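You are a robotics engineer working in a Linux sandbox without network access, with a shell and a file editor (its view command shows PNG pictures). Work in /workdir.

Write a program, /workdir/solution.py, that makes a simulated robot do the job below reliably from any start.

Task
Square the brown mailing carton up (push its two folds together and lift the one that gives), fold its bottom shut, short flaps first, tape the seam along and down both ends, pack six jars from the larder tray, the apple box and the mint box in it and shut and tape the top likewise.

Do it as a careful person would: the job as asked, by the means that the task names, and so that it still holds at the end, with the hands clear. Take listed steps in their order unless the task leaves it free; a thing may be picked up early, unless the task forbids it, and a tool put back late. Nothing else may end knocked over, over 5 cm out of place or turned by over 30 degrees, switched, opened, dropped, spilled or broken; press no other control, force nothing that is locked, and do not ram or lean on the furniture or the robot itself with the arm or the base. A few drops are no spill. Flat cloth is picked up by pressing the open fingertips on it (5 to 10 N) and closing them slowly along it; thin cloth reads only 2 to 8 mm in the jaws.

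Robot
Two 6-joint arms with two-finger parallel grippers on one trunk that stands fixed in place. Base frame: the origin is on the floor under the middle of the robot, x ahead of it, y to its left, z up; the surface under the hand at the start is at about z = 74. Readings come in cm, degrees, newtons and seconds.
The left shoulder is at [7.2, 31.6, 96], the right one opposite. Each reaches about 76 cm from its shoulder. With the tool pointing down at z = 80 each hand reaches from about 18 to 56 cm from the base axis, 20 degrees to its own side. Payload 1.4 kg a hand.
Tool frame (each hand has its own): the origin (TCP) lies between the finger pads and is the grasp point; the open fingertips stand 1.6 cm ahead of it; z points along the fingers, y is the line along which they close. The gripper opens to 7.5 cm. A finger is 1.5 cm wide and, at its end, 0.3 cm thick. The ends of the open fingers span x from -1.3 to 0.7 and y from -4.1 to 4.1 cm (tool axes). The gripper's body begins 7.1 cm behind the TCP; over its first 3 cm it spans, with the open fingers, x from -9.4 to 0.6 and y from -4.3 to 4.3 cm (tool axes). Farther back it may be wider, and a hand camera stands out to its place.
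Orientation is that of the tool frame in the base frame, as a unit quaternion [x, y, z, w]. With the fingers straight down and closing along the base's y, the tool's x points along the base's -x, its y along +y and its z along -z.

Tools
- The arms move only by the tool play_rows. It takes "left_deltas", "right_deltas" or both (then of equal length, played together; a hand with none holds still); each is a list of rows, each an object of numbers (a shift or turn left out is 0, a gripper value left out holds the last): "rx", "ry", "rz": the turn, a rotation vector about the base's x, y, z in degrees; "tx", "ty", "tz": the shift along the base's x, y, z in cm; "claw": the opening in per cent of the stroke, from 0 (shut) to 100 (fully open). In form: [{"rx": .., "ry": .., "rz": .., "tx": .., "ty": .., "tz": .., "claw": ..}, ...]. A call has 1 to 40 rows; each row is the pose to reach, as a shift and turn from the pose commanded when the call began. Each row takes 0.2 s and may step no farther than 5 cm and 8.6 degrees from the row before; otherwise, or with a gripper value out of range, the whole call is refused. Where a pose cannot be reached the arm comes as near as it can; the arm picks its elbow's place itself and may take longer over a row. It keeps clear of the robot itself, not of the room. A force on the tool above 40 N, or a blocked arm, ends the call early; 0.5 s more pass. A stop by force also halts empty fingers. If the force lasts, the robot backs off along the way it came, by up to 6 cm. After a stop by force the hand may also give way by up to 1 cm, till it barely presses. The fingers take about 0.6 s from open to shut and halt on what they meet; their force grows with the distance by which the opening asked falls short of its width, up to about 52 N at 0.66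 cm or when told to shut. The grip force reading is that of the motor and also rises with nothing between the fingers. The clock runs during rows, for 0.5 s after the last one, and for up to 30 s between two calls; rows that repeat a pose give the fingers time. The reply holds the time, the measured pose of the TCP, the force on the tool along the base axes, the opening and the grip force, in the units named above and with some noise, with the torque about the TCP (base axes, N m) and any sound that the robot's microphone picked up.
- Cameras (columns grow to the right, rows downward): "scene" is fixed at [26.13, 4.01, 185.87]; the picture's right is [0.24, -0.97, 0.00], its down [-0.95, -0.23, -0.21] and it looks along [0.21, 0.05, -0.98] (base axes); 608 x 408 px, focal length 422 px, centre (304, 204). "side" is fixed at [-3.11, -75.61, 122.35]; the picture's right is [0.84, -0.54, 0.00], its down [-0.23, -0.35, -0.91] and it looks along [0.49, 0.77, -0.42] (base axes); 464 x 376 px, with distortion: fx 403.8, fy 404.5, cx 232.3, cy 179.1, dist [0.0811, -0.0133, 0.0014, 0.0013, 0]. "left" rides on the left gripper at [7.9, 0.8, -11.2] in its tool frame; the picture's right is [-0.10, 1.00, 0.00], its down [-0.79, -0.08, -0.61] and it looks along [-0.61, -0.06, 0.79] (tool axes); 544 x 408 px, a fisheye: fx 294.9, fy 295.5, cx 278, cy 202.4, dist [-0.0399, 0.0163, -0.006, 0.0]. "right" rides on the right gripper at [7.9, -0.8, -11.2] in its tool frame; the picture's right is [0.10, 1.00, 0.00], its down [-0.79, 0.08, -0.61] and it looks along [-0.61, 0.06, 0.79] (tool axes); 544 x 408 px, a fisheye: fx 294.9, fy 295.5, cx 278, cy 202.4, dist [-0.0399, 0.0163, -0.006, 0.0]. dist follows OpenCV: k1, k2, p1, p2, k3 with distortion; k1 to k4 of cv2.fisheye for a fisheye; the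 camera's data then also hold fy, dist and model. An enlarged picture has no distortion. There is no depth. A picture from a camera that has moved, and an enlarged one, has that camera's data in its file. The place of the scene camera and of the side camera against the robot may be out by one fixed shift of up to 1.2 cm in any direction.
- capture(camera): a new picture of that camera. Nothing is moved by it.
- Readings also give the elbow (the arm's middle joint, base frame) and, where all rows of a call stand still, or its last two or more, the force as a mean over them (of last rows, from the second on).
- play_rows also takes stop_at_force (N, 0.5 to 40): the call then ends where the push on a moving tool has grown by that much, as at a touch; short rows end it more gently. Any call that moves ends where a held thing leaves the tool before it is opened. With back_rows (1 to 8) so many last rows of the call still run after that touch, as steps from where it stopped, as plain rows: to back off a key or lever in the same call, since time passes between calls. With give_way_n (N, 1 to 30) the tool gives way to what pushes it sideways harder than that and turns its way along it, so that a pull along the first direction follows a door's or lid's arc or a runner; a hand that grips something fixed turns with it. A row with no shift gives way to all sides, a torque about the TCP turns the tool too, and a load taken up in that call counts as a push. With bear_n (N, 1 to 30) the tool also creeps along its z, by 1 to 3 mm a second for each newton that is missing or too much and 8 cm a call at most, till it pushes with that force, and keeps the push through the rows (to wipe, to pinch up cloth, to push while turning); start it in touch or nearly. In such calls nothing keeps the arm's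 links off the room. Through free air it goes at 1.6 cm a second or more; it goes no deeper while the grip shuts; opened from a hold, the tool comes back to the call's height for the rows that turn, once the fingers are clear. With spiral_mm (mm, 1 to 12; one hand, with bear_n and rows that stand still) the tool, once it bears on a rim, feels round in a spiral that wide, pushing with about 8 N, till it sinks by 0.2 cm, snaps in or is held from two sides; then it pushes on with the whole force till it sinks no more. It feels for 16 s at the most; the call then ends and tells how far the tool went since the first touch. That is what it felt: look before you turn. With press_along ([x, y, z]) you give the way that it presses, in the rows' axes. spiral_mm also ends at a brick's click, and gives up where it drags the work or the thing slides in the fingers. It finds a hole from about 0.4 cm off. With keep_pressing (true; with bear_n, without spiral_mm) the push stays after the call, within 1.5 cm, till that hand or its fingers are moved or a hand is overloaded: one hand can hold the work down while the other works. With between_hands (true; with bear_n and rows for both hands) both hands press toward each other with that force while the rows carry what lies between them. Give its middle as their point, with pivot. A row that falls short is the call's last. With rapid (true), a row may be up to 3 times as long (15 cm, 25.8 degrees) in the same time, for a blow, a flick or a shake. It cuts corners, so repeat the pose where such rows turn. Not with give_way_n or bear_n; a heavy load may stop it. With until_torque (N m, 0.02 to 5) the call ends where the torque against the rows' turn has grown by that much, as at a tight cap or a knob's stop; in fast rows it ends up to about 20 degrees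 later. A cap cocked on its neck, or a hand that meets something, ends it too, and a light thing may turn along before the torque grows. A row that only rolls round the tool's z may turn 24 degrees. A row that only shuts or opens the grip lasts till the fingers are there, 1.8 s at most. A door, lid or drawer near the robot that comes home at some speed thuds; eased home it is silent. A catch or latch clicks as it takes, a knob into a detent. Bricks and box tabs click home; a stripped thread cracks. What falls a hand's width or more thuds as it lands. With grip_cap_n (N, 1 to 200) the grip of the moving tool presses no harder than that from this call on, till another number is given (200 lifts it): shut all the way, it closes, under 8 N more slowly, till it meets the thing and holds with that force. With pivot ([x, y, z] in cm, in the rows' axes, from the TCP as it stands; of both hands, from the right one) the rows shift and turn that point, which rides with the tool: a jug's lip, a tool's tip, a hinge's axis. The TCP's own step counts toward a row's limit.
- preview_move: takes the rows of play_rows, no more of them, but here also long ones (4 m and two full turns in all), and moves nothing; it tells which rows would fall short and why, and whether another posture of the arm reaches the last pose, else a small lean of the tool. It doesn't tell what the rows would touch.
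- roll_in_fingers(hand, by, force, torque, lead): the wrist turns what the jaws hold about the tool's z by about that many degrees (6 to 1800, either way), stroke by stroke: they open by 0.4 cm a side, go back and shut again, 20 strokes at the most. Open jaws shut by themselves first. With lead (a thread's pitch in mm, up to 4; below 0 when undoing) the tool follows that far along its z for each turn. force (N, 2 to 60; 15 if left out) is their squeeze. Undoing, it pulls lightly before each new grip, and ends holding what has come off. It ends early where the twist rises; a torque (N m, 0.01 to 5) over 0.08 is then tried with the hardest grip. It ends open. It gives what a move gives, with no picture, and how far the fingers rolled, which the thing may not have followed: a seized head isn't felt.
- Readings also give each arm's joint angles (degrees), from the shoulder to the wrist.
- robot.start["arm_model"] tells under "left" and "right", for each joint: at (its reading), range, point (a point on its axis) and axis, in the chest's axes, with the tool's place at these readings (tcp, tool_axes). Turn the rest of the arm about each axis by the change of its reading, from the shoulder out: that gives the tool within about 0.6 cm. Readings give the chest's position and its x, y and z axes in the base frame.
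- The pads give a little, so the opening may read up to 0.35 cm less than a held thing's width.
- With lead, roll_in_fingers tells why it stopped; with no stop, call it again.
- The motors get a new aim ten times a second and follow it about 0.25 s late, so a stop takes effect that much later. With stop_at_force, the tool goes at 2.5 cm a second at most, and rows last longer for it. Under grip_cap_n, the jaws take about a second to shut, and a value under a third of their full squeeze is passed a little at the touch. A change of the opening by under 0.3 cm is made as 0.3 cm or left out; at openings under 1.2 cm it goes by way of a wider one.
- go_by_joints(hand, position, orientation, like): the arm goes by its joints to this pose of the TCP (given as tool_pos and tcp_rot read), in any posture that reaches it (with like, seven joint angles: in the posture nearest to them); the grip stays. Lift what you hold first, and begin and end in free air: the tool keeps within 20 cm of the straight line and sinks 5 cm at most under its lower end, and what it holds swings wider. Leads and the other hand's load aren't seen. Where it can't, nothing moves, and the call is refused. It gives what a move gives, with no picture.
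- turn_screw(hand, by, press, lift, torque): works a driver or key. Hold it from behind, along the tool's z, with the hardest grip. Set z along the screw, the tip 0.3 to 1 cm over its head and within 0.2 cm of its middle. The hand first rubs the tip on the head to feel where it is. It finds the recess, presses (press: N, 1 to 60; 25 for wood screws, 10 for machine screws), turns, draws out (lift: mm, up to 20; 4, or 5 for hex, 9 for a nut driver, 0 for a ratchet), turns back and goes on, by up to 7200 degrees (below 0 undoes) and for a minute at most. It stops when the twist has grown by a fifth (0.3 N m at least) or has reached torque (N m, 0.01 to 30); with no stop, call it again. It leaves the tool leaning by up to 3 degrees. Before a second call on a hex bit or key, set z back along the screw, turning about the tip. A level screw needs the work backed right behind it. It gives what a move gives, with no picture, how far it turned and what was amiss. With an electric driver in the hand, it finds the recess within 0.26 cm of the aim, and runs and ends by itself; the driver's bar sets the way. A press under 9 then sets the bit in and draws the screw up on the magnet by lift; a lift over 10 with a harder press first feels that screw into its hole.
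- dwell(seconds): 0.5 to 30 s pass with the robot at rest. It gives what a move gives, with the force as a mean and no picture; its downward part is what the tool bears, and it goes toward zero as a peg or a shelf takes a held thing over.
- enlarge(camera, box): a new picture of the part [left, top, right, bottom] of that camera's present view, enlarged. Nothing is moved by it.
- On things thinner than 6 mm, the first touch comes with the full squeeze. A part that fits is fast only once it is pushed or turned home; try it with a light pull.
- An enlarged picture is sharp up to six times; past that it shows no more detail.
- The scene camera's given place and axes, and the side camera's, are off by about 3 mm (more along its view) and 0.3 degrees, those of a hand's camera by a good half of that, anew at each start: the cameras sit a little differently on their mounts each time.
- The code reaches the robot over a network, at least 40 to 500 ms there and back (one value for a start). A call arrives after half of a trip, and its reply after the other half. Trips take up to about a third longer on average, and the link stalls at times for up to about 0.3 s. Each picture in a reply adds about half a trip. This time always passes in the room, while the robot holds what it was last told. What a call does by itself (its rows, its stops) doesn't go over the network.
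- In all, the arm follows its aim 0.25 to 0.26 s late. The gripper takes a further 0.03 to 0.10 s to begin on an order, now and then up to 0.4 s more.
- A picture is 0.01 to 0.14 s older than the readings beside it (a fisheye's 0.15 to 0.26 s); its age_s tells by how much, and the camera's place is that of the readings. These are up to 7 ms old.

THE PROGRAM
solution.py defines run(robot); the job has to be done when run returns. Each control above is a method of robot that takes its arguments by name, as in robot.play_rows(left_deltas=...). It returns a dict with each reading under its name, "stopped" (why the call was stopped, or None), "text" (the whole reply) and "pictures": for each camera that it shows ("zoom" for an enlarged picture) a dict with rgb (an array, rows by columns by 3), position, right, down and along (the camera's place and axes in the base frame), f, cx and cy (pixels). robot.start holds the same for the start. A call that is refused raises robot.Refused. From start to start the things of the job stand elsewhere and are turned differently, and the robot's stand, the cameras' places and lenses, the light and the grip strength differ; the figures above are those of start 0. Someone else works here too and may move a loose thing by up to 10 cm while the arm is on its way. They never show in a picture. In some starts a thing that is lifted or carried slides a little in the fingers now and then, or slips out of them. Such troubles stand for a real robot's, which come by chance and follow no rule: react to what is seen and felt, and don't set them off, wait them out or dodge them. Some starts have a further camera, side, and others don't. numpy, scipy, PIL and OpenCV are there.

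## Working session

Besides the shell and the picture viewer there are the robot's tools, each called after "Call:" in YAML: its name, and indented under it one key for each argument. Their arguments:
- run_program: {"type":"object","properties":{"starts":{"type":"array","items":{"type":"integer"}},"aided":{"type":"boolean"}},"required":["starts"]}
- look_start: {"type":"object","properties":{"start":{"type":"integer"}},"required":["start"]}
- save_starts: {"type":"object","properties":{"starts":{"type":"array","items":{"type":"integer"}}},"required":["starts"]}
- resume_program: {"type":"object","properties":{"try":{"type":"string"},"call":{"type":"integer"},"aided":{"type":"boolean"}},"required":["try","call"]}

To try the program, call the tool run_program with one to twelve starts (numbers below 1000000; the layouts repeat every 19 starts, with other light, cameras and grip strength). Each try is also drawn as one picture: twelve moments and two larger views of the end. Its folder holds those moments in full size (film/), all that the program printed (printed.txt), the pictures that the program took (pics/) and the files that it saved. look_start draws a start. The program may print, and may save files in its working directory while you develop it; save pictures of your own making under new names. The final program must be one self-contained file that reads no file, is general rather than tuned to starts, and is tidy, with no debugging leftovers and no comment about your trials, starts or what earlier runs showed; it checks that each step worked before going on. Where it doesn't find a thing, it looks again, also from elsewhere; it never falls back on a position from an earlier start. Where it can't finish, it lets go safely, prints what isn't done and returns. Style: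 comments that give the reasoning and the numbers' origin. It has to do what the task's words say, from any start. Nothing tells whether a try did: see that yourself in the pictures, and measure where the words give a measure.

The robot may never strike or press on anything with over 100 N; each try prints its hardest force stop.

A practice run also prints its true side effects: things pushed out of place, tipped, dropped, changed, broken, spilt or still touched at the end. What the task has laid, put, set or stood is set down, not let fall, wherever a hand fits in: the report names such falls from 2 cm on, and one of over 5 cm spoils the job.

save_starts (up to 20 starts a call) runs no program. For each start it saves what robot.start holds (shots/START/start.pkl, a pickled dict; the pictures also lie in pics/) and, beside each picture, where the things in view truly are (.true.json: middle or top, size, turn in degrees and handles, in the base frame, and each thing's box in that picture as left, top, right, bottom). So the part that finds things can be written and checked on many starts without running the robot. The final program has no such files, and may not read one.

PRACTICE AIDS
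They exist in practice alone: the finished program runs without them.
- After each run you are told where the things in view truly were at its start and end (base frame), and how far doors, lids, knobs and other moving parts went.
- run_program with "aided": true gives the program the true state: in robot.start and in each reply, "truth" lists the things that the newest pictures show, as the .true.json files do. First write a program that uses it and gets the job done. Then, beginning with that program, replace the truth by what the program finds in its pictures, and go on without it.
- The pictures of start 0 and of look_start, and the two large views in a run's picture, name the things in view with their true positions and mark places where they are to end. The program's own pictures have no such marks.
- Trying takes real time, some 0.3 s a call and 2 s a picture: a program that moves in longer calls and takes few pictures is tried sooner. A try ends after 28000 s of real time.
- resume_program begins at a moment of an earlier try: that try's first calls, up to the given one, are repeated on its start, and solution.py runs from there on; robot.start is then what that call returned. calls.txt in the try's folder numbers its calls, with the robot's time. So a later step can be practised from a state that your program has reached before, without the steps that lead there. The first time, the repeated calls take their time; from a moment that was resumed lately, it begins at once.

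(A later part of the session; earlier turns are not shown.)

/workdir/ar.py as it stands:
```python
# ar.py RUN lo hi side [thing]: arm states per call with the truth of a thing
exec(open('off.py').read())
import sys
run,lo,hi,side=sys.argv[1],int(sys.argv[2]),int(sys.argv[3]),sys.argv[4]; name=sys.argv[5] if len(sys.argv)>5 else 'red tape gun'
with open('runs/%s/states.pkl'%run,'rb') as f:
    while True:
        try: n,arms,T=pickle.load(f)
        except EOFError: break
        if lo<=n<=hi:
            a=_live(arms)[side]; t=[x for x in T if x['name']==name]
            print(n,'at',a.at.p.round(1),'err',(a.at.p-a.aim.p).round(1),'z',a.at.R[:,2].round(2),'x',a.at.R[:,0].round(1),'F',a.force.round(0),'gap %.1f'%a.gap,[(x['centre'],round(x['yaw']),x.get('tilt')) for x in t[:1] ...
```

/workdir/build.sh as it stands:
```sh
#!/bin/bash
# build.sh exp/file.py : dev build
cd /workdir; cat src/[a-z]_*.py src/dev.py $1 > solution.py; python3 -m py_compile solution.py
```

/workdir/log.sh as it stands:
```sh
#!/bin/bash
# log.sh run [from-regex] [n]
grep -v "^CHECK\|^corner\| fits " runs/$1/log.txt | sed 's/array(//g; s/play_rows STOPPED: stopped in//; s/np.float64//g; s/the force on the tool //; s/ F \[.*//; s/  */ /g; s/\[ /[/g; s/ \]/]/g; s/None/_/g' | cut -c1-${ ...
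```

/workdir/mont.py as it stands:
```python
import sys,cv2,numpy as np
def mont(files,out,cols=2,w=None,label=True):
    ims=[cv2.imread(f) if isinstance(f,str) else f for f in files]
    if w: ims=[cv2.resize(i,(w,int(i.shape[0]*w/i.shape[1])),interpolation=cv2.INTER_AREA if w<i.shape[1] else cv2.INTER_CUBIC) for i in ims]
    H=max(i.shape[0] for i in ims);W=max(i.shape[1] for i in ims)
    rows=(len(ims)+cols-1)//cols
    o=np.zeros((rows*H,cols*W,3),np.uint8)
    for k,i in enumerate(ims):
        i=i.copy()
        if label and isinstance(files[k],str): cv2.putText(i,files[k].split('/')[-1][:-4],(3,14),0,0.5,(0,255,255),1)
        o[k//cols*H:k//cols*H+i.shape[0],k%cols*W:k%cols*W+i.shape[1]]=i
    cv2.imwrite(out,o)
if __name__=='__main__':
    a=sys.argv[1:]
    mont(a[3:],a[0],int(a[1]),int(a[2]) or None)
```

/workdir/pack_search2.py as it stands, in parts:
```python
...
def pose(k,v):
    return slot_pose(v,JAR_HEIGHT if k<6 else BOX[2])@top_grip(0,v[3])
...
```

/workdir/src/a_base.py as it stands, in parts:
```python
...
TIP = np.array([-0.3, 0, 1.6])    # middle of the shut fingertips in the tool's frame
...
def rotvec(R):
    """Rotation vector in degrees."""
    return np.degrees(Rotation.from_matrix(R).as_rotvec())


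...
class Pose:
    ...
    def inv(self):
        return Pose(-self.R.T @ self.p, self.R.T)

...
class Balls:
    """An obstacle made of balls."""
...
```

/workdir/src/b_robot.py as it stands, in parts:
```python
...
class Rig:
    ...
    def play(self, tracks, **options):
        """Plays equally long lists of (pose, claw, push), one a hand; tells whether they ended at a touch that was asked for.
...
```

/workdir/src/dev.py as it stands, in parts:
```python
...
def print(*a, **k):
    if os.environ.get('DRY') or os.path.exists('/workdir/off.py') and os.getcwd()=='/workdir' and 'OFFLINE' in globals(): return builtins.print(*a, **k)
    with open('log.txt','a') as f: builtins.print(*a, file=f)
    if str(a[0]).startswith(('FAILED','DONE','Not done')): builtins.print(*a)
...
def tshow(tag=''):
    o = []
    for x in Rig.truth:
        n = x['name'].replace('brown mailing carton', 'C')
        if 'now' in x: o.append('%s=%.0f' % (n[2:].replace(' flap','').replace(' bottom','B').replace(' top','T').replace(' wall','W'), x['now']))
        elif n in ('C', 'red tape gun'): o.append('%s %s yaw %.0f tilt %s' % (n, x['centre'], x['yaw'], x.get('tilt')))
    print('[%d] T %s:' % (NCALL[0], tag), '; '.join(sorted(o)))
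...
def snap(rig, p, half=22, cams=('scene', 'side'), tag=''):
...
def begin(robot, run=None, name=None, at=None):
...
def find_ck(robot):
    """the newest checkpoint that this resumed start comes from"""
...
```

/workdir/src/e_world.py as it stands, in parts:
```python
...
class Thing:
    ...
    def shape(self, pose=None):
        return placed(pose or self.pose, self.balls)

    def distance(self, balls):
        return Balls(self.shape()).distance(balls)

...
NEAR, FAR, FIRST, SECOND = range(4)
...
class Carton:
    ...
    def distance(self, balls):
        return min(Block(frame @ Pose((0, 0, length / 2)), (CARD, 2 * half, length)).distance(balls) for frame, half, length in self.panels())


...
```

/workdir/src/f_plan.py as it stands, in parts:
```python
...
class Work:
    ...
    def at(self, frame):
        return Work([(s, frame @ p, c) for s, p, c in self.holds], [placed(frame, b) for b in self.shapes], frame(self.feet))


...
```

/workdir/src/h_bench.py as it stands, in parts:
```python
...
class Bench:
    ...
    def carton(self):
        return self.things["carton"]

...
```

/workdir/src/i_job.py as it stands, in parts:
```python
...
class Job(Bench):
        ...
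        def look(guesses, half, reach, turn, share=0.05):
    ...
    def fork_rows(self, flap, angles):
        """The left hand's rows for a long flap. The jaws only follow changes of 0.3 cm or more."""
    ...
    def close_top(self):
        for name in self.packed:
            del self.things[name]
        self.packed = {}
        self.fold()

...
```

```bash
cd /workdir && ./log.sh 081_start204 "===== 15" 62 170; grep -h -B2 -A2 "hand out" runs/081_*/log.txt | cut -c1-200
```

```text
===== 15 pack the mint box call 379 t 816
[379] 816s shift mint box 6 True 3.32 ('right', [44. , -33. , 77.6]), [0., 0., 1.]))
[381] 825s search mint box fisheye moved [0.2 0.1] up [0. 0. 1.] 
[393] 850s search mint box fisheye moved [0.2 0.1] up [0. 0. 1.] 
[398] 859s C U at (40.4 -0.5 136) moved [-0.1 -0. 0.] -0 s 13/0.09 A [0, 0, 0, 0] sk 0 
[407] 879s search mint box fisheye NONE 
[407] 879s search mint box F fisheye NONE 
[407] 879s packed mint box _
===== 16 fold the top shut call 408 t 881
[410] 884s C U at (40.3 -0.6 136) moved [-0.1 0.1 0.] -0 s 9/0.09 A [0, 0, 0, 0] sk 0 
[413] 894s C U at (40.5 -0.8 136) moved [-0.2 0. 0.] 0 s 7/0.08 A [0, 0, 0, 0] sk 0 
[415] 900s short 1 -0.27
[418] 907s C U at (40.4 -0.7 136) moved [0.2 0. 0.] -0 s 16/0.19 A [0, 56, 0, 0] sk 0 
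[420] 916s C U at (40.2 -0.6 136) moved [0.2 0. 0.] 0 s 11/0.15 A [0, 56, 0, 0] sk 0 
[422] 922s short 0 -0.15
[425] 929s C U at (40.7 -1.0 136) moved [-0.6 -0. 0.] 0 s 15/0.18 A [52, 56, 0, 0] sk 0 
[427] 933s C U at (40.7 -1.0 136) moved [-0.1 -0. 0.] -0 s 18/0.20 A [52, 56, 0, 0] sk 0 
[431] 942s C U at (40.2 -0.6 135) moved [0.6 0.1 0.] -1 s 15/0.20 A [95, 95, 0, 0] sk 0 
 [434] row 11 (left hand): the held thing left the tool; the commanded pose is now the
[436] 952s C U at (40.3 -0.8 135) moved [-0.2 0.1 0.] -0 s 18/0.29 A [95, 95, 48, 0] sk 0 
[439] 961s C U at (40.2 -0.7 134) moved [0.1 -0. 0.] -1 s 11/0.21 A [90, 90, 90, 0] sk 0 
[441] 965s level first -0.65 1.52
[445] 971s C U at (40.2 -0.6 136) moved [0.2 -0.1 0.] 2 s 10/0.20 A [90, 90, 90, 0] sk 0 
[449] 979s C U at (40.2 -0.5 134) moved [0. -0. 0.] -1 s 10/0.19 A [90, 90, 90, 48] sk 0 
[452] 988s level second 2.91 3.87
[452] 988s MISHAP the second long flap does not shut
[459] 1001s C U at (40.1 -0.7 135) moved [-0.1 0.2 0.] 0 s 19/0.15 A [90, 90, 55, 32] sk 0 
[459] 1001s right gun [31.67 -33.6 76.9] [0. 0. 1.] True
[461] 1008s C U at (40.0 -0.7 135) moved [0.1 -0. 0.] -0 s 13/0.15 A [90, 90, 55, 32] sk 0 
[465] 1017s C U at (40.1 -0.6 135) moved [-0. -0. 0.] 0 s 20/0.21 A [90, 90, 44, 32] sk 0 
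[468] 1025s C U at (40.2 -0.7 134) moved [-0.2 -0.1 0.] -1 s 8/0.23 A [90, 90, 90, 32] sk 0 
[470] 1029s level first -1.33 3.29
 [473] play_rows STOPPED: out of reach, approached as far as the arm can: row 9 (row 9: the arm would meet the other
 [473] | left hand out of reach, approached as far as the arm can: row 9 (row 9: the arm would meet the other arm; short by 0.4 cm and 0.0 degrees)
[475] 1037s C U at (40.1 -0.6 134) moved [0.1 -0. 0.] -0 s 8/0.16 A [90, 90, 90, 32] sk 0 
[479] 1045s C U at (40.6 -0.0 133) moved [0.1 -0.7 0.] -2 s 15/0.28 A [90, 90, 90, 32] sk 0 
 [480] row 6 (left hand): passed its limit at 49 N (the readings
[480] 1048s MISHAP an arm ran into something
[487] 1062s C U at (40.9 0.3 131) moved [0. -0.4 0.] -2 s 18/0.14 A [90, 90, 55, 32] sk 0 
[487] 1062s right gun [31.67 -33.6 76.9] [0. 0. 1.] True
[489] 1069s C U at (40.8 0.3 131) moved [0.1 0. 0.] -0 s 17/0.15 A [90, 90, 55, 32] sk 0 
[493] 1077s C U at (40.7 0.3 131) moved [0.1 0.1 0.] 0 s 33/0.29 A [90, 90, 64, 32] sk 0 
[496] 1086s C U at (40.9 -0.0 131) moved [-0.4 0.1 0.] -0 s 12/0.21 A [90, 90, 90, 32] sk 0 
[498] 1090s level first -0.69 1.37
[502] 1096s C U at (40.7 0.2 131) moved [0.3 -0. 0.] 0 s 11/0.22 A [90, 90, 90, 32] sk 0 
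[506] 1104s C U at (40.8 0.3 131) moved [0.1 -0.1 0.] 0 s 13/0.24 A [90, 90, 90, 60] sk 0 
[509] 1112s level second -1.15 0.32
===== 17 tape the top call 510 t 1113
[512] 1119s search tape gun fisheye moved [0. 0.1] up [0. 0. 1.] 
[518] 1131s C U at (40.6 0.5 131) moved [0.2 -0. 0.] 0 s 25/0.27 A [90, 90, 90, 90] sk 0 
[519] 1131s hub [0.15 -0.04 -0.11] 0.47
[520] 1134s roller (-13.55, -4.5) [-0.1 -0.01 -0.06]
 [521] | heard: rip
[521] 1137s roller (-12.55, -3.2) [-0.9 -0.2 0.08]
 [522] | heard: rip
[522] 1138s roller (-12.55, -0.9) [-0.49 -0.11 0.02]
[523] 1142s roller (-10.2, 1.7) [0.03 0.19 -0.15]
 [524] | heard: rip
[524] 1143s roller (-10.2, 1.2) [-0.06 -0.48 0.35]
 [525] | heard: rip, rip
[525] 1146s roller (-3, 1.2) [0.53 -0.26 0.38]
 [530] | heard: rip, rip
[470] 1029s level first -1.33 3.29
  [473] play_rows STOPPED: out of reach, approached as far as the arm can: row 9 (row 9: the arm would meet the other
  [473] | left hand out of reach, approached as far as the arm can: row 9 (row 9: the arm would meet the other arm; short by 0.4 cm and 0.0 degrees)
[475] 1037s C U at (40.1 -0.6 134) moved [ 0.1 -0.   0. ] -0 s 8/0.16 A [90, 90, 90, 32] sk 0 
[479] 1045s C U at (40.6 -0.0 133) moved [ 0.1 -0.7  0. ] -2 s 15/0.28 A [90, 90, 90, 32] sk 0 
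```

```bash
cd /workdir && python3 ar.py 081_start204 440 453 left | cut -c1-130; python3 ar.py 081_start204 440 453 right | cut -c1-130;  python3 mont.py /tmp/m.png 3 500 runs/081_start204/see439.png runs/081_start204/see445.png runs/081_start204/see449.png runs/081_start204/see459.png runs/081_start204/see475.png runs/081_start204/see479.png
```

```text
440 at [33.5  5.8 84.5] err [-0.4 -0.1 -0.7] z [ 0.58 -0.62 -0.53] x [-0.4  0.4 -0.8] F [ 0. -1.  7.] gap 3.1 []
441 at [33.5  5.9 84.5] err [-0.5 -0.1 -0.8] z [ 0.58 -0.62 -0.53] x [-0.4  0.4 -0.8] F [1. 1. 8.] gap 3.1 []
442 at [32.8  6.4 87. ] err [-0.4 -0.3 -0.8] z [ 0.58 -0.62 -0.53] x [-0.4  0.4 -0.9] F [-0. -0. -1.] gap 3.1 []
443 at [26.6 13.1 91. ] err [-0.4 -0.1 -0.7] z [ 0.58 -0.63 -0.52] x [-0.4  0.4 -0.9] F [ 1. -1.  0.] gap 3.1 []
444 at [29.6 -0.1 94.1] err [-0.4 -0.1 -0.9] z [ 0.28 -0.9  -0.32] x [-0.8 -0.1 -0.5] F [-0. -1.  1.] gap 4.5 []
445 at [29.8 -0.2 94.4] err [-0.2 -0.2 -0.5] z [ 0.29 -0.91 -0.31] x [-0.8 -0.1 -0.6] F [-0. -1.  1.] gap 4.5 []
446 at [29.8 -0.2 90.1] err [-0.1 -0.   0. ] z [ 0.32 -0.89 -0.34] x [-0.8 -0.1 -0.5] F [-0.  1.  1.] gap 4.5 []
447 at [29.5 -0.3 89.1] err [-0.2  0.1 -0.6] z [ 0.32 -0.88 -0.36] x [-0.8 -0.1 -0.5] F [ 0. -0.  2.] gap 3.6 []
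448 at [32.8  3.5 87.2] err [-0.9 -0.2 -0.5] z [ 0.29 -0.89 -0.35] x [-0.9 -0.1 -0.5] F [-2. -1.  6.] gap 2.2 []
449 at [32.8  3.5 87.2] err [-0.9 -0.2 -0.5] z [ 0.29 -0.89 -0.35] x [-0.9 -0.1 -0.5] F [-2. -1.  6.] gap 2.2 []
450 at [33.9  2.9 86.4] err [-1.3 -2.3  1.2] z [ 0.52 -0.71 -0.48] x [-0.4  0.3 -0.9] F [-8.  5. 17.] gap 4.7 []
451 at [33.4  2.8 85.9] err [-1.7 -2.4  0.7] z [ 0.5  -0.71 -0.49] x [-0.4  0.3 -0.9] F [  2. -12.  22.] gap 4.7 []
452 at [33.9  1.3 88. ] err [-1.2 -3.8  2.7] z [ 0.51 -0.76 -0.41] x [-0.4  0.2 -0.9] F [ 0. -2.  3.] gap 4.7 []
453 at [33.9  1.3 88. ] err [-1.2 -3.8  2.7] z [ 0.51 -0.76 -0.41] x [-0.4  0.2 -0.9] F [-0. -2.  4.] gap 4.7 []
440 at [42.5 -1.1 87. ] err [-0.3 -0.1 -0.1] z [ 0.22  0.21 -0.95] x [-0.7 -0.7 -0.3] F [-4. -3. -0.] gap 0.0 []
441 at [41.7 -1.9 84.9] err [-1.1 -0.9 -0.6] z [ 0.18  0.18 -0.97] x [-0.7 -0.7 -0.3] F [-2. -2. 15.] gap 0.0 []
442 at [41.6 -1.9 85. ] err [-1.1 -0.8 -0.6] z [ 0.18  0.18 -0.97] x [-0.7 -0.7 -0.3] F [ 0. -0. 15.] gap 0.0 []
443 at [41.6 -1.9 85. ] err [-1.2 -0.8 -0.6] z [ 0.18  0.18 -0.97] x [-0.7 -0.7 -0.3] F [-1. -1. 16.] gap 0.0 []
444 at [41.6 -1.9 85. ] err [-1.1 -0.9 -0.6] z [ 0.18  0.18 -0.97] x [-0.7 -0.7 -0.3] F [-0. -0. 15.] gap 0.0 []
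445 at [41.6 -1.9 85. ] err [-1.1 -0.9 -0.6] z [ 0.18  0.18 -0.97] x [-0.7 -0.7 -0.3] F [-0. -0. 15.] gap 0.0 []
446 at [41.6 -1.9 85. ] err [-1.1 -0.9 -0.6] z [ 0.18  0.18 -0.97] x [-0.7 -0.7 -0.3] F [-1.  0. 15.] gap 0.0 []
447 at [41.6 -1.9 85. ] err [-1.1 -0.9 -0.6] z [ 0.18  0.18 -0.97] x [-0.7 -0.7 -0.3] F [-0. -0. 15.] gap 0.0 []
448 at [41.6 -1.9 85. ] err [-1.1 -0.8 -0.6] z [ 0.18  0.18 -0.97] x [-0.7 -0.7 -0.3] F [-1. -1. 15.] gap 0.0 []
449 at [41.6 -1.9 85. ] err [-1.1 -0.8 -0.6] z [ 0.18  0.18 -0.97] x [-0.7 -0.7 -0.3] F [-1. -1. 15.] gap 0.0 []
450 at [41.6 -1.9 85. ] err [-1.1 -0.9 -0.6] z [ 0.18  0.18 -0.97] x [-0.7 -0.7 -0.3] F [ 1. -0. 14.] gap 0.0 []
451 at [41.7 -1.9 85. ] err [-1.1 -0.9 -0.6] z [ 0.18  0.18 -0.97] x [-0.7 -0.7 -0.3] F [ 0. -0. 15.] gap 0.0 []
452 at [43.2 -0.3 90.5] err [0.4 0.5 0.9] z [ 0.24  0.23 -0.94] x [-0.7 -0.7 -0.3] F [3. 2. 1.] gap 0.0 []
453 at [43.2 -0.3 90.5] err [0.4 0.5 0.9] z [ 0.24  0.24 -0.94] x [-0.7 -0.7 -0.3] F [2. 1. 0.] gap 0.0 []
```

View /tmp/m.png

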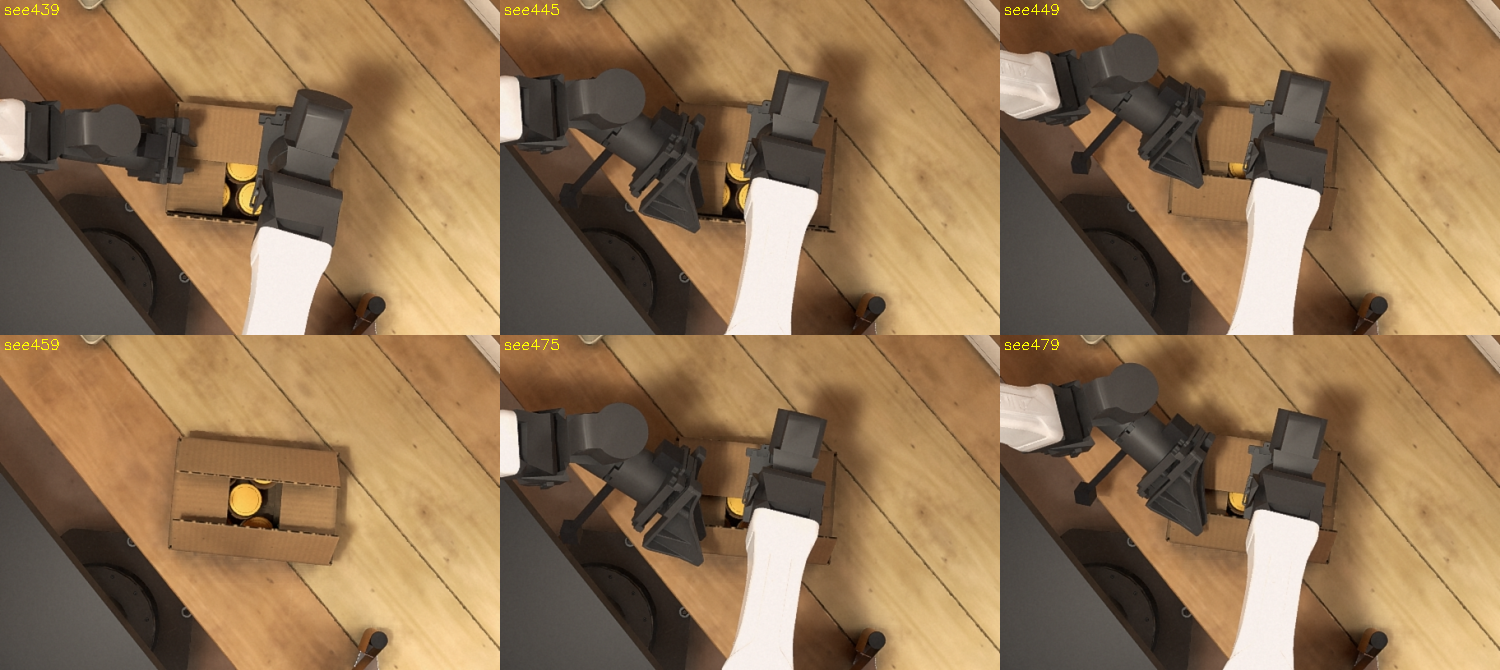

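```bash
cd /workdir && ls runs/081_start204/pics | head -8; cat > exp/x.py <<'E'
_fr=Job.fork_rows; _sl=Job.start_long
def run(robot):
    run_,k=find_ck(robot); job=begin(robot,run_,str(k)); rig=job.rig; self=job; AIDED[0]='truth' in robot.start
    def st(tag,pic=False):
        a=rig.left; R=self.carton.pose.R; print(tag,'at',self.carton.pose.inv()(a.at(TIP)).round(1),'err',(R.T@(a.at(TIP)-a.aim(TIP))).round(1),'rot',(R.T@rotvec(a.at.R@a.aim.R.T)).round(0),'F',(R.T@a.force).round(0),'gap',a.gap,'arms %.1f'%Balls(rig.right.shape(rig.right.at)).distance(a.shape(a.at)))
        if pic: snap(rig,self.carton.pose(4,0,11),half=13,tag=tag,cams=('side','left','scene'))
        else: rig.look('scene'); tshow(tag)
    def start_long(s,flap):
        _sl(s,flap)
        if flap==SECOND:
            st('52',1)
            rows=s.fork_rows(SECOND,np.linspace(52,90,9))
            for i in (2,4,6,8): rig.play(dict(left=rows[i-1 if i>2 else 0:i+1])); st('row%d'%i,1)
            raise KeyboardInterrupt
    Job.start_long=start_long
    try: job.close_top()
    except KeyboardInterrupt: pass
E
./build.sh exp/x.py
```

```text
000_left.json
000_left.png
000_right.json
000_right.png
000_scene.json
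000_scene.png
000_side.json
000_side.png
```

Call:
resume_program:
  try: "081_start204"
  call: 408
  aided: true

```text
start 204: the program ran to its end; ended at 990 s after 60 calls; force stops 0; side effects: pc carton back top is still touched; pc carton front top is still touched; picture: runs/082_start204/film.png
truly, at the start (base frame, cm): jar middle [49.5, 45.7, 77.7], turned -81.0 degrees; brown mailing carton inside top [43.8, 17.5, 81.8], turned -90.0 degrees; jar middle [41.6, 37.3, 77.7], turned -90.0 degrees; jar middle [49.5, 37.3, 77.7], turned -99.0 degrees; jar middle [57.4, 45.7, 77.7], turned -90.0 degrees; jar middle [57.4, 37.3, 77.7], turned -81.0 degrees; jar middle [41.6, 45.7, 77.7], turned -99.0 degrees; apple box middle [45.5, -33.0, 77.6], turned -90.0 degrees; mint box middle [56.5, -33.0, 77.6], turned -90.0 degrees; brown mailing carton back bottom flap middle [39.4, 2.5, 75.1], turned to 0.0 degrees (shut 90.0, open 0.0); brown mailing carton right bottom flap middle [39.8, -1.0, 74.4], turned to -0.0 degrees (shut 90.0, open 0.0); brown mailing carton front bottom flap middle [39.4, 17.5, 74.2], turned to 0.0 degrees (shut 90.0, open 0.0); brown mailing carton back wall middle [48.1, 2.5, 75.1], turned to 178.0 degrees (shut 90.0, open 0.0); brown mailing carton left bottom flap middle [39.8, 21.0, 74.8], turned to 0.0 degrees (shut 90.0, open 0.0); brown mailing carton right wall middle [48.0, -1.0, 74.4], turned to 2.0 degrees (shut 90.0, open 0.0); brown mailing carton left wall middle [48.1, 21.0, 74.8], turned to 2.0 degrees (shut 90.0, open 0.0)
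truly, at the end (base frame, cm): brown mailing carton middle [46.0, 4.1, 79.0], turned -45.0 degrees; jar middle [34.1, -1.0, 78.0], turned -35.0 degrees; brown mailing carton inside top [40.5, -1.3, 74.8], turned -45.0 degrees; jar middle [34.4, 4.4, 78.0], turned -154.0 degrees; jar middle [40.5, 5.1, 78.0], turned -99.0 degrees; jar middle [40.0, -0.5, 77.6], turned -138.0 degrees; jar middle [45.1, 1.2, 77.8], turned -126.0 degrees; jar middle [38.2, -5.2, 77.6], turned -40.0 degrees; apple box middle [47.9, -4.7, 78.3], turned -42.0 degrees; mint box middle [43.0, -9.3, 78.3], turned -96.0 degrees; brown mailing carton left top flap middle [35.4, 3.9, 83.4], turned to 90.0 degrees (shut 90.0, open 0.0); brown mailing carton front top flap middle [43.3, 1.4, 83.8], turned to 90.3 degrees (shut 90.0, open 0.0); brown mailing carton back top flap middle [37.6, -4.5, 85.7], turned to 60.2 degrees (shut 90.0, open 0.0); brown mailing carton right top flap middle [45.7, -6.7, 83.4], turned to 90.0 degrees (shut 90.0, open 0.0); brown mailing carton left wall middle [32.7, 6.5, 79.0], turned to 89.2 degrees (shut 90.0, open 0.0); brown mailing carton back wall middle [35.2, -6.9, 79.0], turned to 90.8 degrees (shut 90.0, open 0.0)
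truly, parts that move: brown mailing carton back bottom flap turns from 90 (shut) to 0 (open) degrees: 0 at the start, -10.6 to 90.3 on the way, 90 at the end; brown mailing carton right bottom flap turns from 90 (shut) to 0 (open) degrees: -0 at the start, -0 to 101.4 on the way, 89.7 at the end; brown mailing carton front bottom flap turns from 90 (shut) to 0 (open) degrees: 0 at the start, 0 to 90.3 on the way, 90.1 at the end; brown mailing carton back wall turns from 90 (shut) to 0 (open) degrees: 178 at the start, 45 to 178 on the way, 90.8 at the end; brown mailing carton left bottom flap turns from 90 (shut) to 0 (open) degrees: 0 at the start, 0 to 97.5 on the way, 89.7 at the end; brown mailing carton right wall turns from 90 (shut) to 0 (open) degrees: 2 at the start, 2 to 135 on the way, 89.2 at the end; brown mailing carton left wall turns from 90 (shut) to 0 (open) degrees: 2 at the start, 2 to 135 on the way, 89.2 at the end; brown mailing carton left top flap turns from 90 (shut) to 0 (open) degrees: 0 at the start, -1.5 to 98.3 on the way, 90 at the end
```

```bash
cd /workdir && tail -22 runs/082_start204/log.txt | cut -c1-200; python3 mont.py /tmp/m.png 5 370 runs/082_start204/s*_side.png runs/082_start204/s*_left.png runs/082_start204/s*_scene.png
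```

```text
[418] 906s C U at (40.4 -0.7 136) moved [0.2 0.  0. ] -1 s 16/0.18 A [0, 56, 0, 0] sk 0 | err [-0.5  0.8] -0 A [None, 55, -1, -1] sk 1 bad 0.1
[420] 915s C U at (40.2 -0.6 136) moved [0.2 0.  0. ] 1 s 11/0.16 A [0, 56, 0, 0] sk 0 | err [-0.6  0.9] 0 A [-2, None, -1, -1] sk 1 bad 0.0
[422] 921s short 0 -0.08
[425] 928s C U at (40.7 -0.9 136) moved [-0.6 -0.1  0. ] 0 s 16/0.19 A [52, 56, 0, 0] sk 0 | err [-0.4  0.9] 0 A [48, 55, -1, -1] sk 1 bad 0.1
[427] 931s C U at (40.7 -1.0 136) moved [-0.  0.  0.] -0 s 19/0.20 A [52, 56, 0, 0] sk 0 | err [-0.4  0.8] 0 A [48, 55, -1, -1] sk 1 bad 0.1
[431] 941s C U at (40.2 -0.6 135) moved [0.6 0.1 0. ] -2 s 15/0.20 A [95, 95, 0, 0] sk 0 | err [-0.4  0.8] 0 A [98, 86, None, -1] sk 1 bad 0.1
  [434] play_rows STOPPED: stopped in row 12 (left hand): the held thing left the tool; the commanded pose is now the
[436] 950s C U at (40.3 -0.8 135) moved [-0.2  0.1  0. ] 0 s 18/0.28 A [95, 95, 48, 0] sk 0 | err [-0.3  0.6] 0 A [98, None, 52, -1] sk 1 bad 0.0
[439] 959s C U at (40.2 -0.7 134) moved [ 0.1 -0.   0. ] -1 s 11/0.20 A [90, 90, 90, 0] sk 0 | err [-0.4  0.7] -1 A [90, 90, 90, -1] sk 1 bad 0.1
[441] 963s level first -0.63 1.39
[445] 968s C U at (40.2 -0.6 135) moved [ 0.1 -0.1  0. ] 2 s 9/0.17 A [90, 90, 90, 0] sk 0 | err [-0.4  0.8] 1 A [90, 90, 90, -1] sk 1 bad 0.1
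[449] 977s C U at (40.2 -0.6 135) moved [0. 0. 0.] -1 s 10/0.19 A [90, 90, 90, 48] sk 0 | err [-0.4  0.8] -0 A [90, 90, 90, 46] sk 1 bad 0.0
52 at [ 6.5  2.7 12.8] err [ 0.5  0.7 -0.5] rot [ 1. -1. -1.] F [-0.  2.  7.] gap 2.25 arms 5.0
[452] T 52: C [46.0, 4.1, 79.0] yaw -45 tilt 90; backT=46; backW=91; frontT=90; leftT=90; leftW=89; rightT=90
row2 at [ 6.5  1.6 12.1] err [ 0.4  0.9 -0.3] rot [ 2. -1. -2.] F [-1.  2.  4.] gap 2.7 arms 5.1
[456] T row2: C [46.0, 4.1, 79.0] yaw -45 tilt 90; backT=57; backW=91; frontT=90; leftT=90; leftW=89; rightT=90
row4 at [ 6.4  1.1 11.9] err [0.3 1.3 0.1] rot [ 4. -0. -3.] F [ 4. -0. 12.] gap 4.08 arms 4.7
[460] T row4: C [46.0, 4.1, 79.0] yaw -45 tilt 90; backT=60; backW=91; frontT=90; leftT=90; leftW=89; rightT=90
row6 at [ 5.9  1.4 11.9] err [-0.2  1.8  0.6] rot [ 5.  1. -3.] F [ 6.  1. 14.] gap 4.74 arms 4.7
[464] T row6: C [46.0, 4.1, 79.0] yaw -45 tilt 90; backT=60; backW=91; frontT=90; leftT=90; leftW=89; rightT=90
row8 at [ 5.3  1.9 11.9] err [-0.8  2.3  1.2] rot [ 6.  3. -4.] F [ 8.  2. 17.] gap 4.74 arms 4.4
[468] T row8: C [46.0, 4.1, 79.0] yaw -45 tilt 90; backT=60; backW=91; frontT=90; leftT=90; leftW=89; rightT=90
```

View /tmp/m.png

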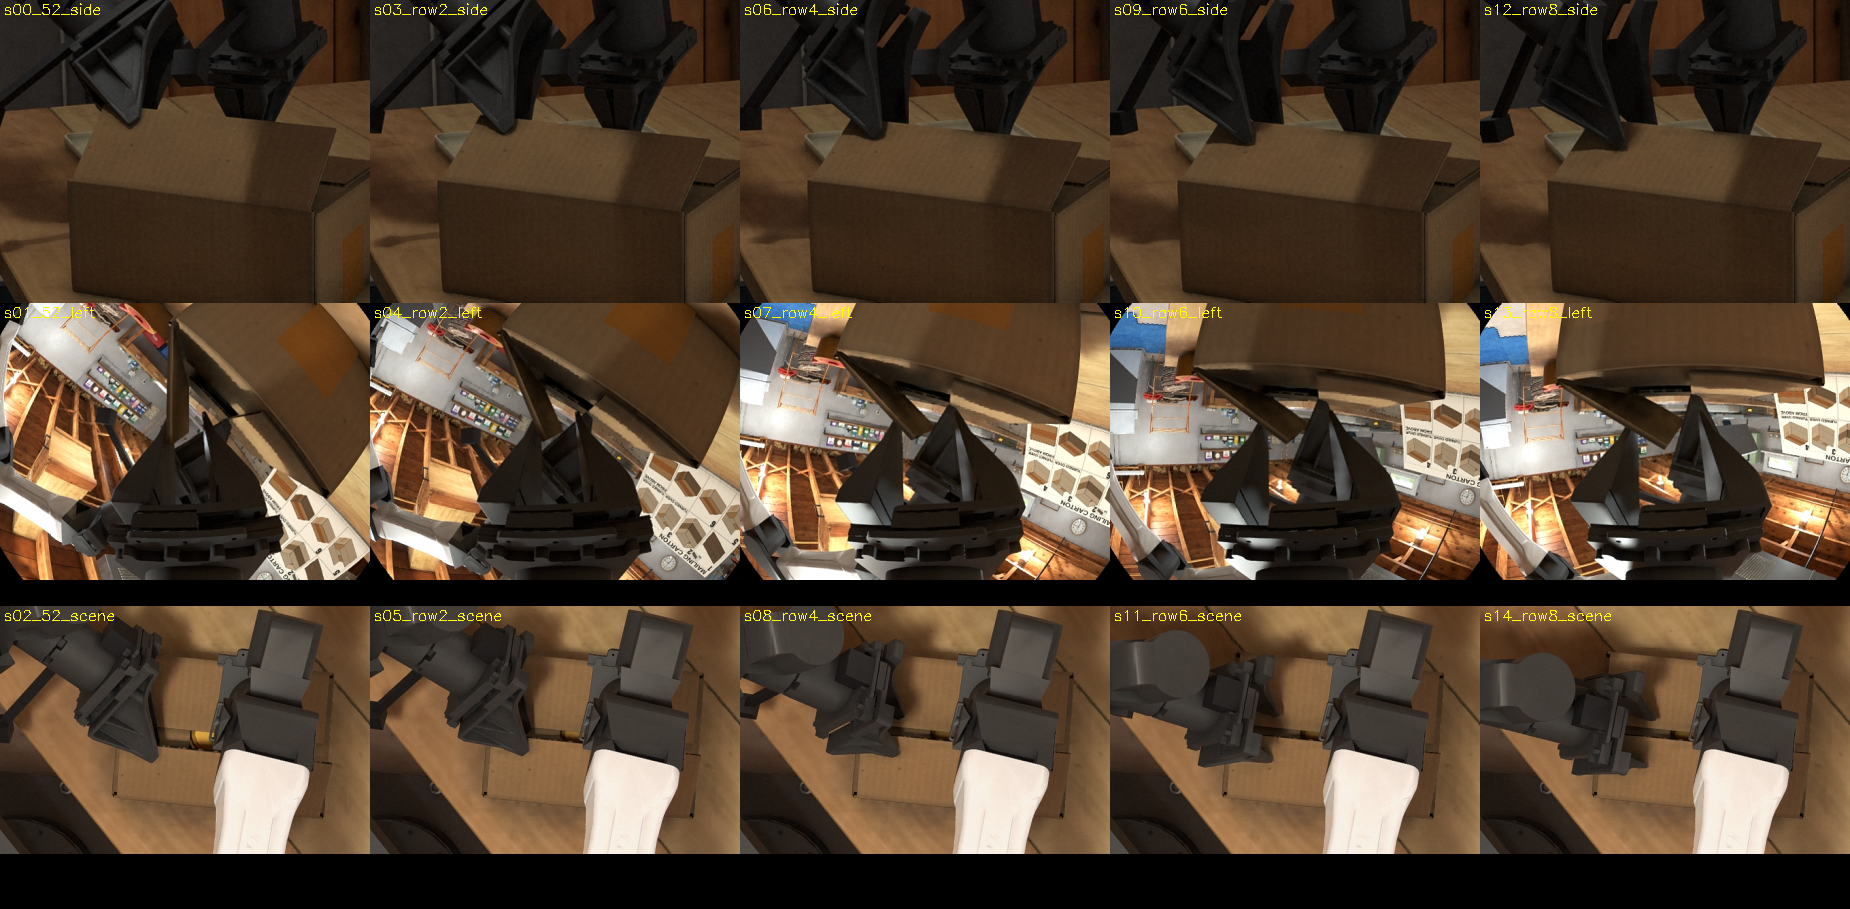

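```bash
cd /workdir && ls && wc -l src/*.py && cat build.sh && cat exp/x.py && cat exp/all.py
```

```text
__pycache__
ar.py
body.py
build.sh
cases.pkl
dl.sh
dry.py
dryall.py
edit.py
ev.pkl
ev.py
ev2.py
ev3.py
evshow.py
exp
find000.pkl
find000.png
fit.py
fit2.py
k.py
k2.py
k3.py
last.sh
lat.py
log.sh
m0.png
m12.png
m16.png
m4.png
m8.png
mis.sh
mont.py
off.py
p1.txt
p2.txt
pack3.py
pack_search.py
pack_search2.py
pics
pk.py
pk2.py
ps1.pkl
ps2.pkl
reg.py
reg12.pkl
reg18.pkl
reg2.py
reg6.pkl
runs
selfc.py
shots
solution.py
sq.py
src
src_ctx10
st.py
start0
sv.py
t0.png
t1.png
t2.png
t3.png
v.png
v2.png
wall.py
   327 src/a_base.py
   293 src/b_robot.py
   112 src/c_see.py
   253 src/c_things.py
   115 src/d_calib.py
   274 src/dev.py
   350 src/e_world.py
   128 src/e_xfit.py
    74 src/f_plan.py
   108 src/g_strip.py
   361 src/h_bench.py
   626 src/i_job.py
  3021 total
#!/bin/bash
# build.sh exp/file.py : dev build
cd /workdir; cat src/[a-z]_*.py src/dev.py $1 > solution.py; python3 -m py_compile solution.py
_fr=Job.fork_rows; _sl=Job.start_long
def run(robot):
    run_,k=find_ck(robot); job=begin(robot,run_,str(k)); rig=job.rig; self=job; AIDED[0]='truth' in robot.start
    def st(tag,pic=False):
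        a=rig.left; R=self.carton.pose.R; print(tag,'at',self.carton.pose.inv()(a.at(TIP)).round(1),'err',(R.T@(a.at(TIP)-a.aim(TIP))).round(1),'rot',(R.T@rotvec(a.at.R@a.aim.R.T)).round(0),'F',(R.T@a.force).round(0),'gap',a.gap,'arms %.1f'%Balls(rig.right.shape(rig.right.at)).distance(a.shape(a.at)))
        if pic: snap(rig,self.carton.pose(4,0,11),half=13,tag=tag,cams=('side','left','scene'))
        else: rig.look('scene'); tshow(tag)
    def start_long(s,flap):
        _sl(s,flap)
        if flap==SECOND:
            st('52',1)
            rows=s.fork_rows(SECOND,np.linspace(52,90,9))
            for i in (2,4,6,8): rig.play(dict(left=rows[i-1 if i>2 else 0:i+1])); st('row%d'%i,1)
            raise KeyboardInterrupt
    Job.start_long=start_long
    try: job.close_top()
    except KeyboardInterrupt: pass
def run(robot):
    resume(robot,99)
```

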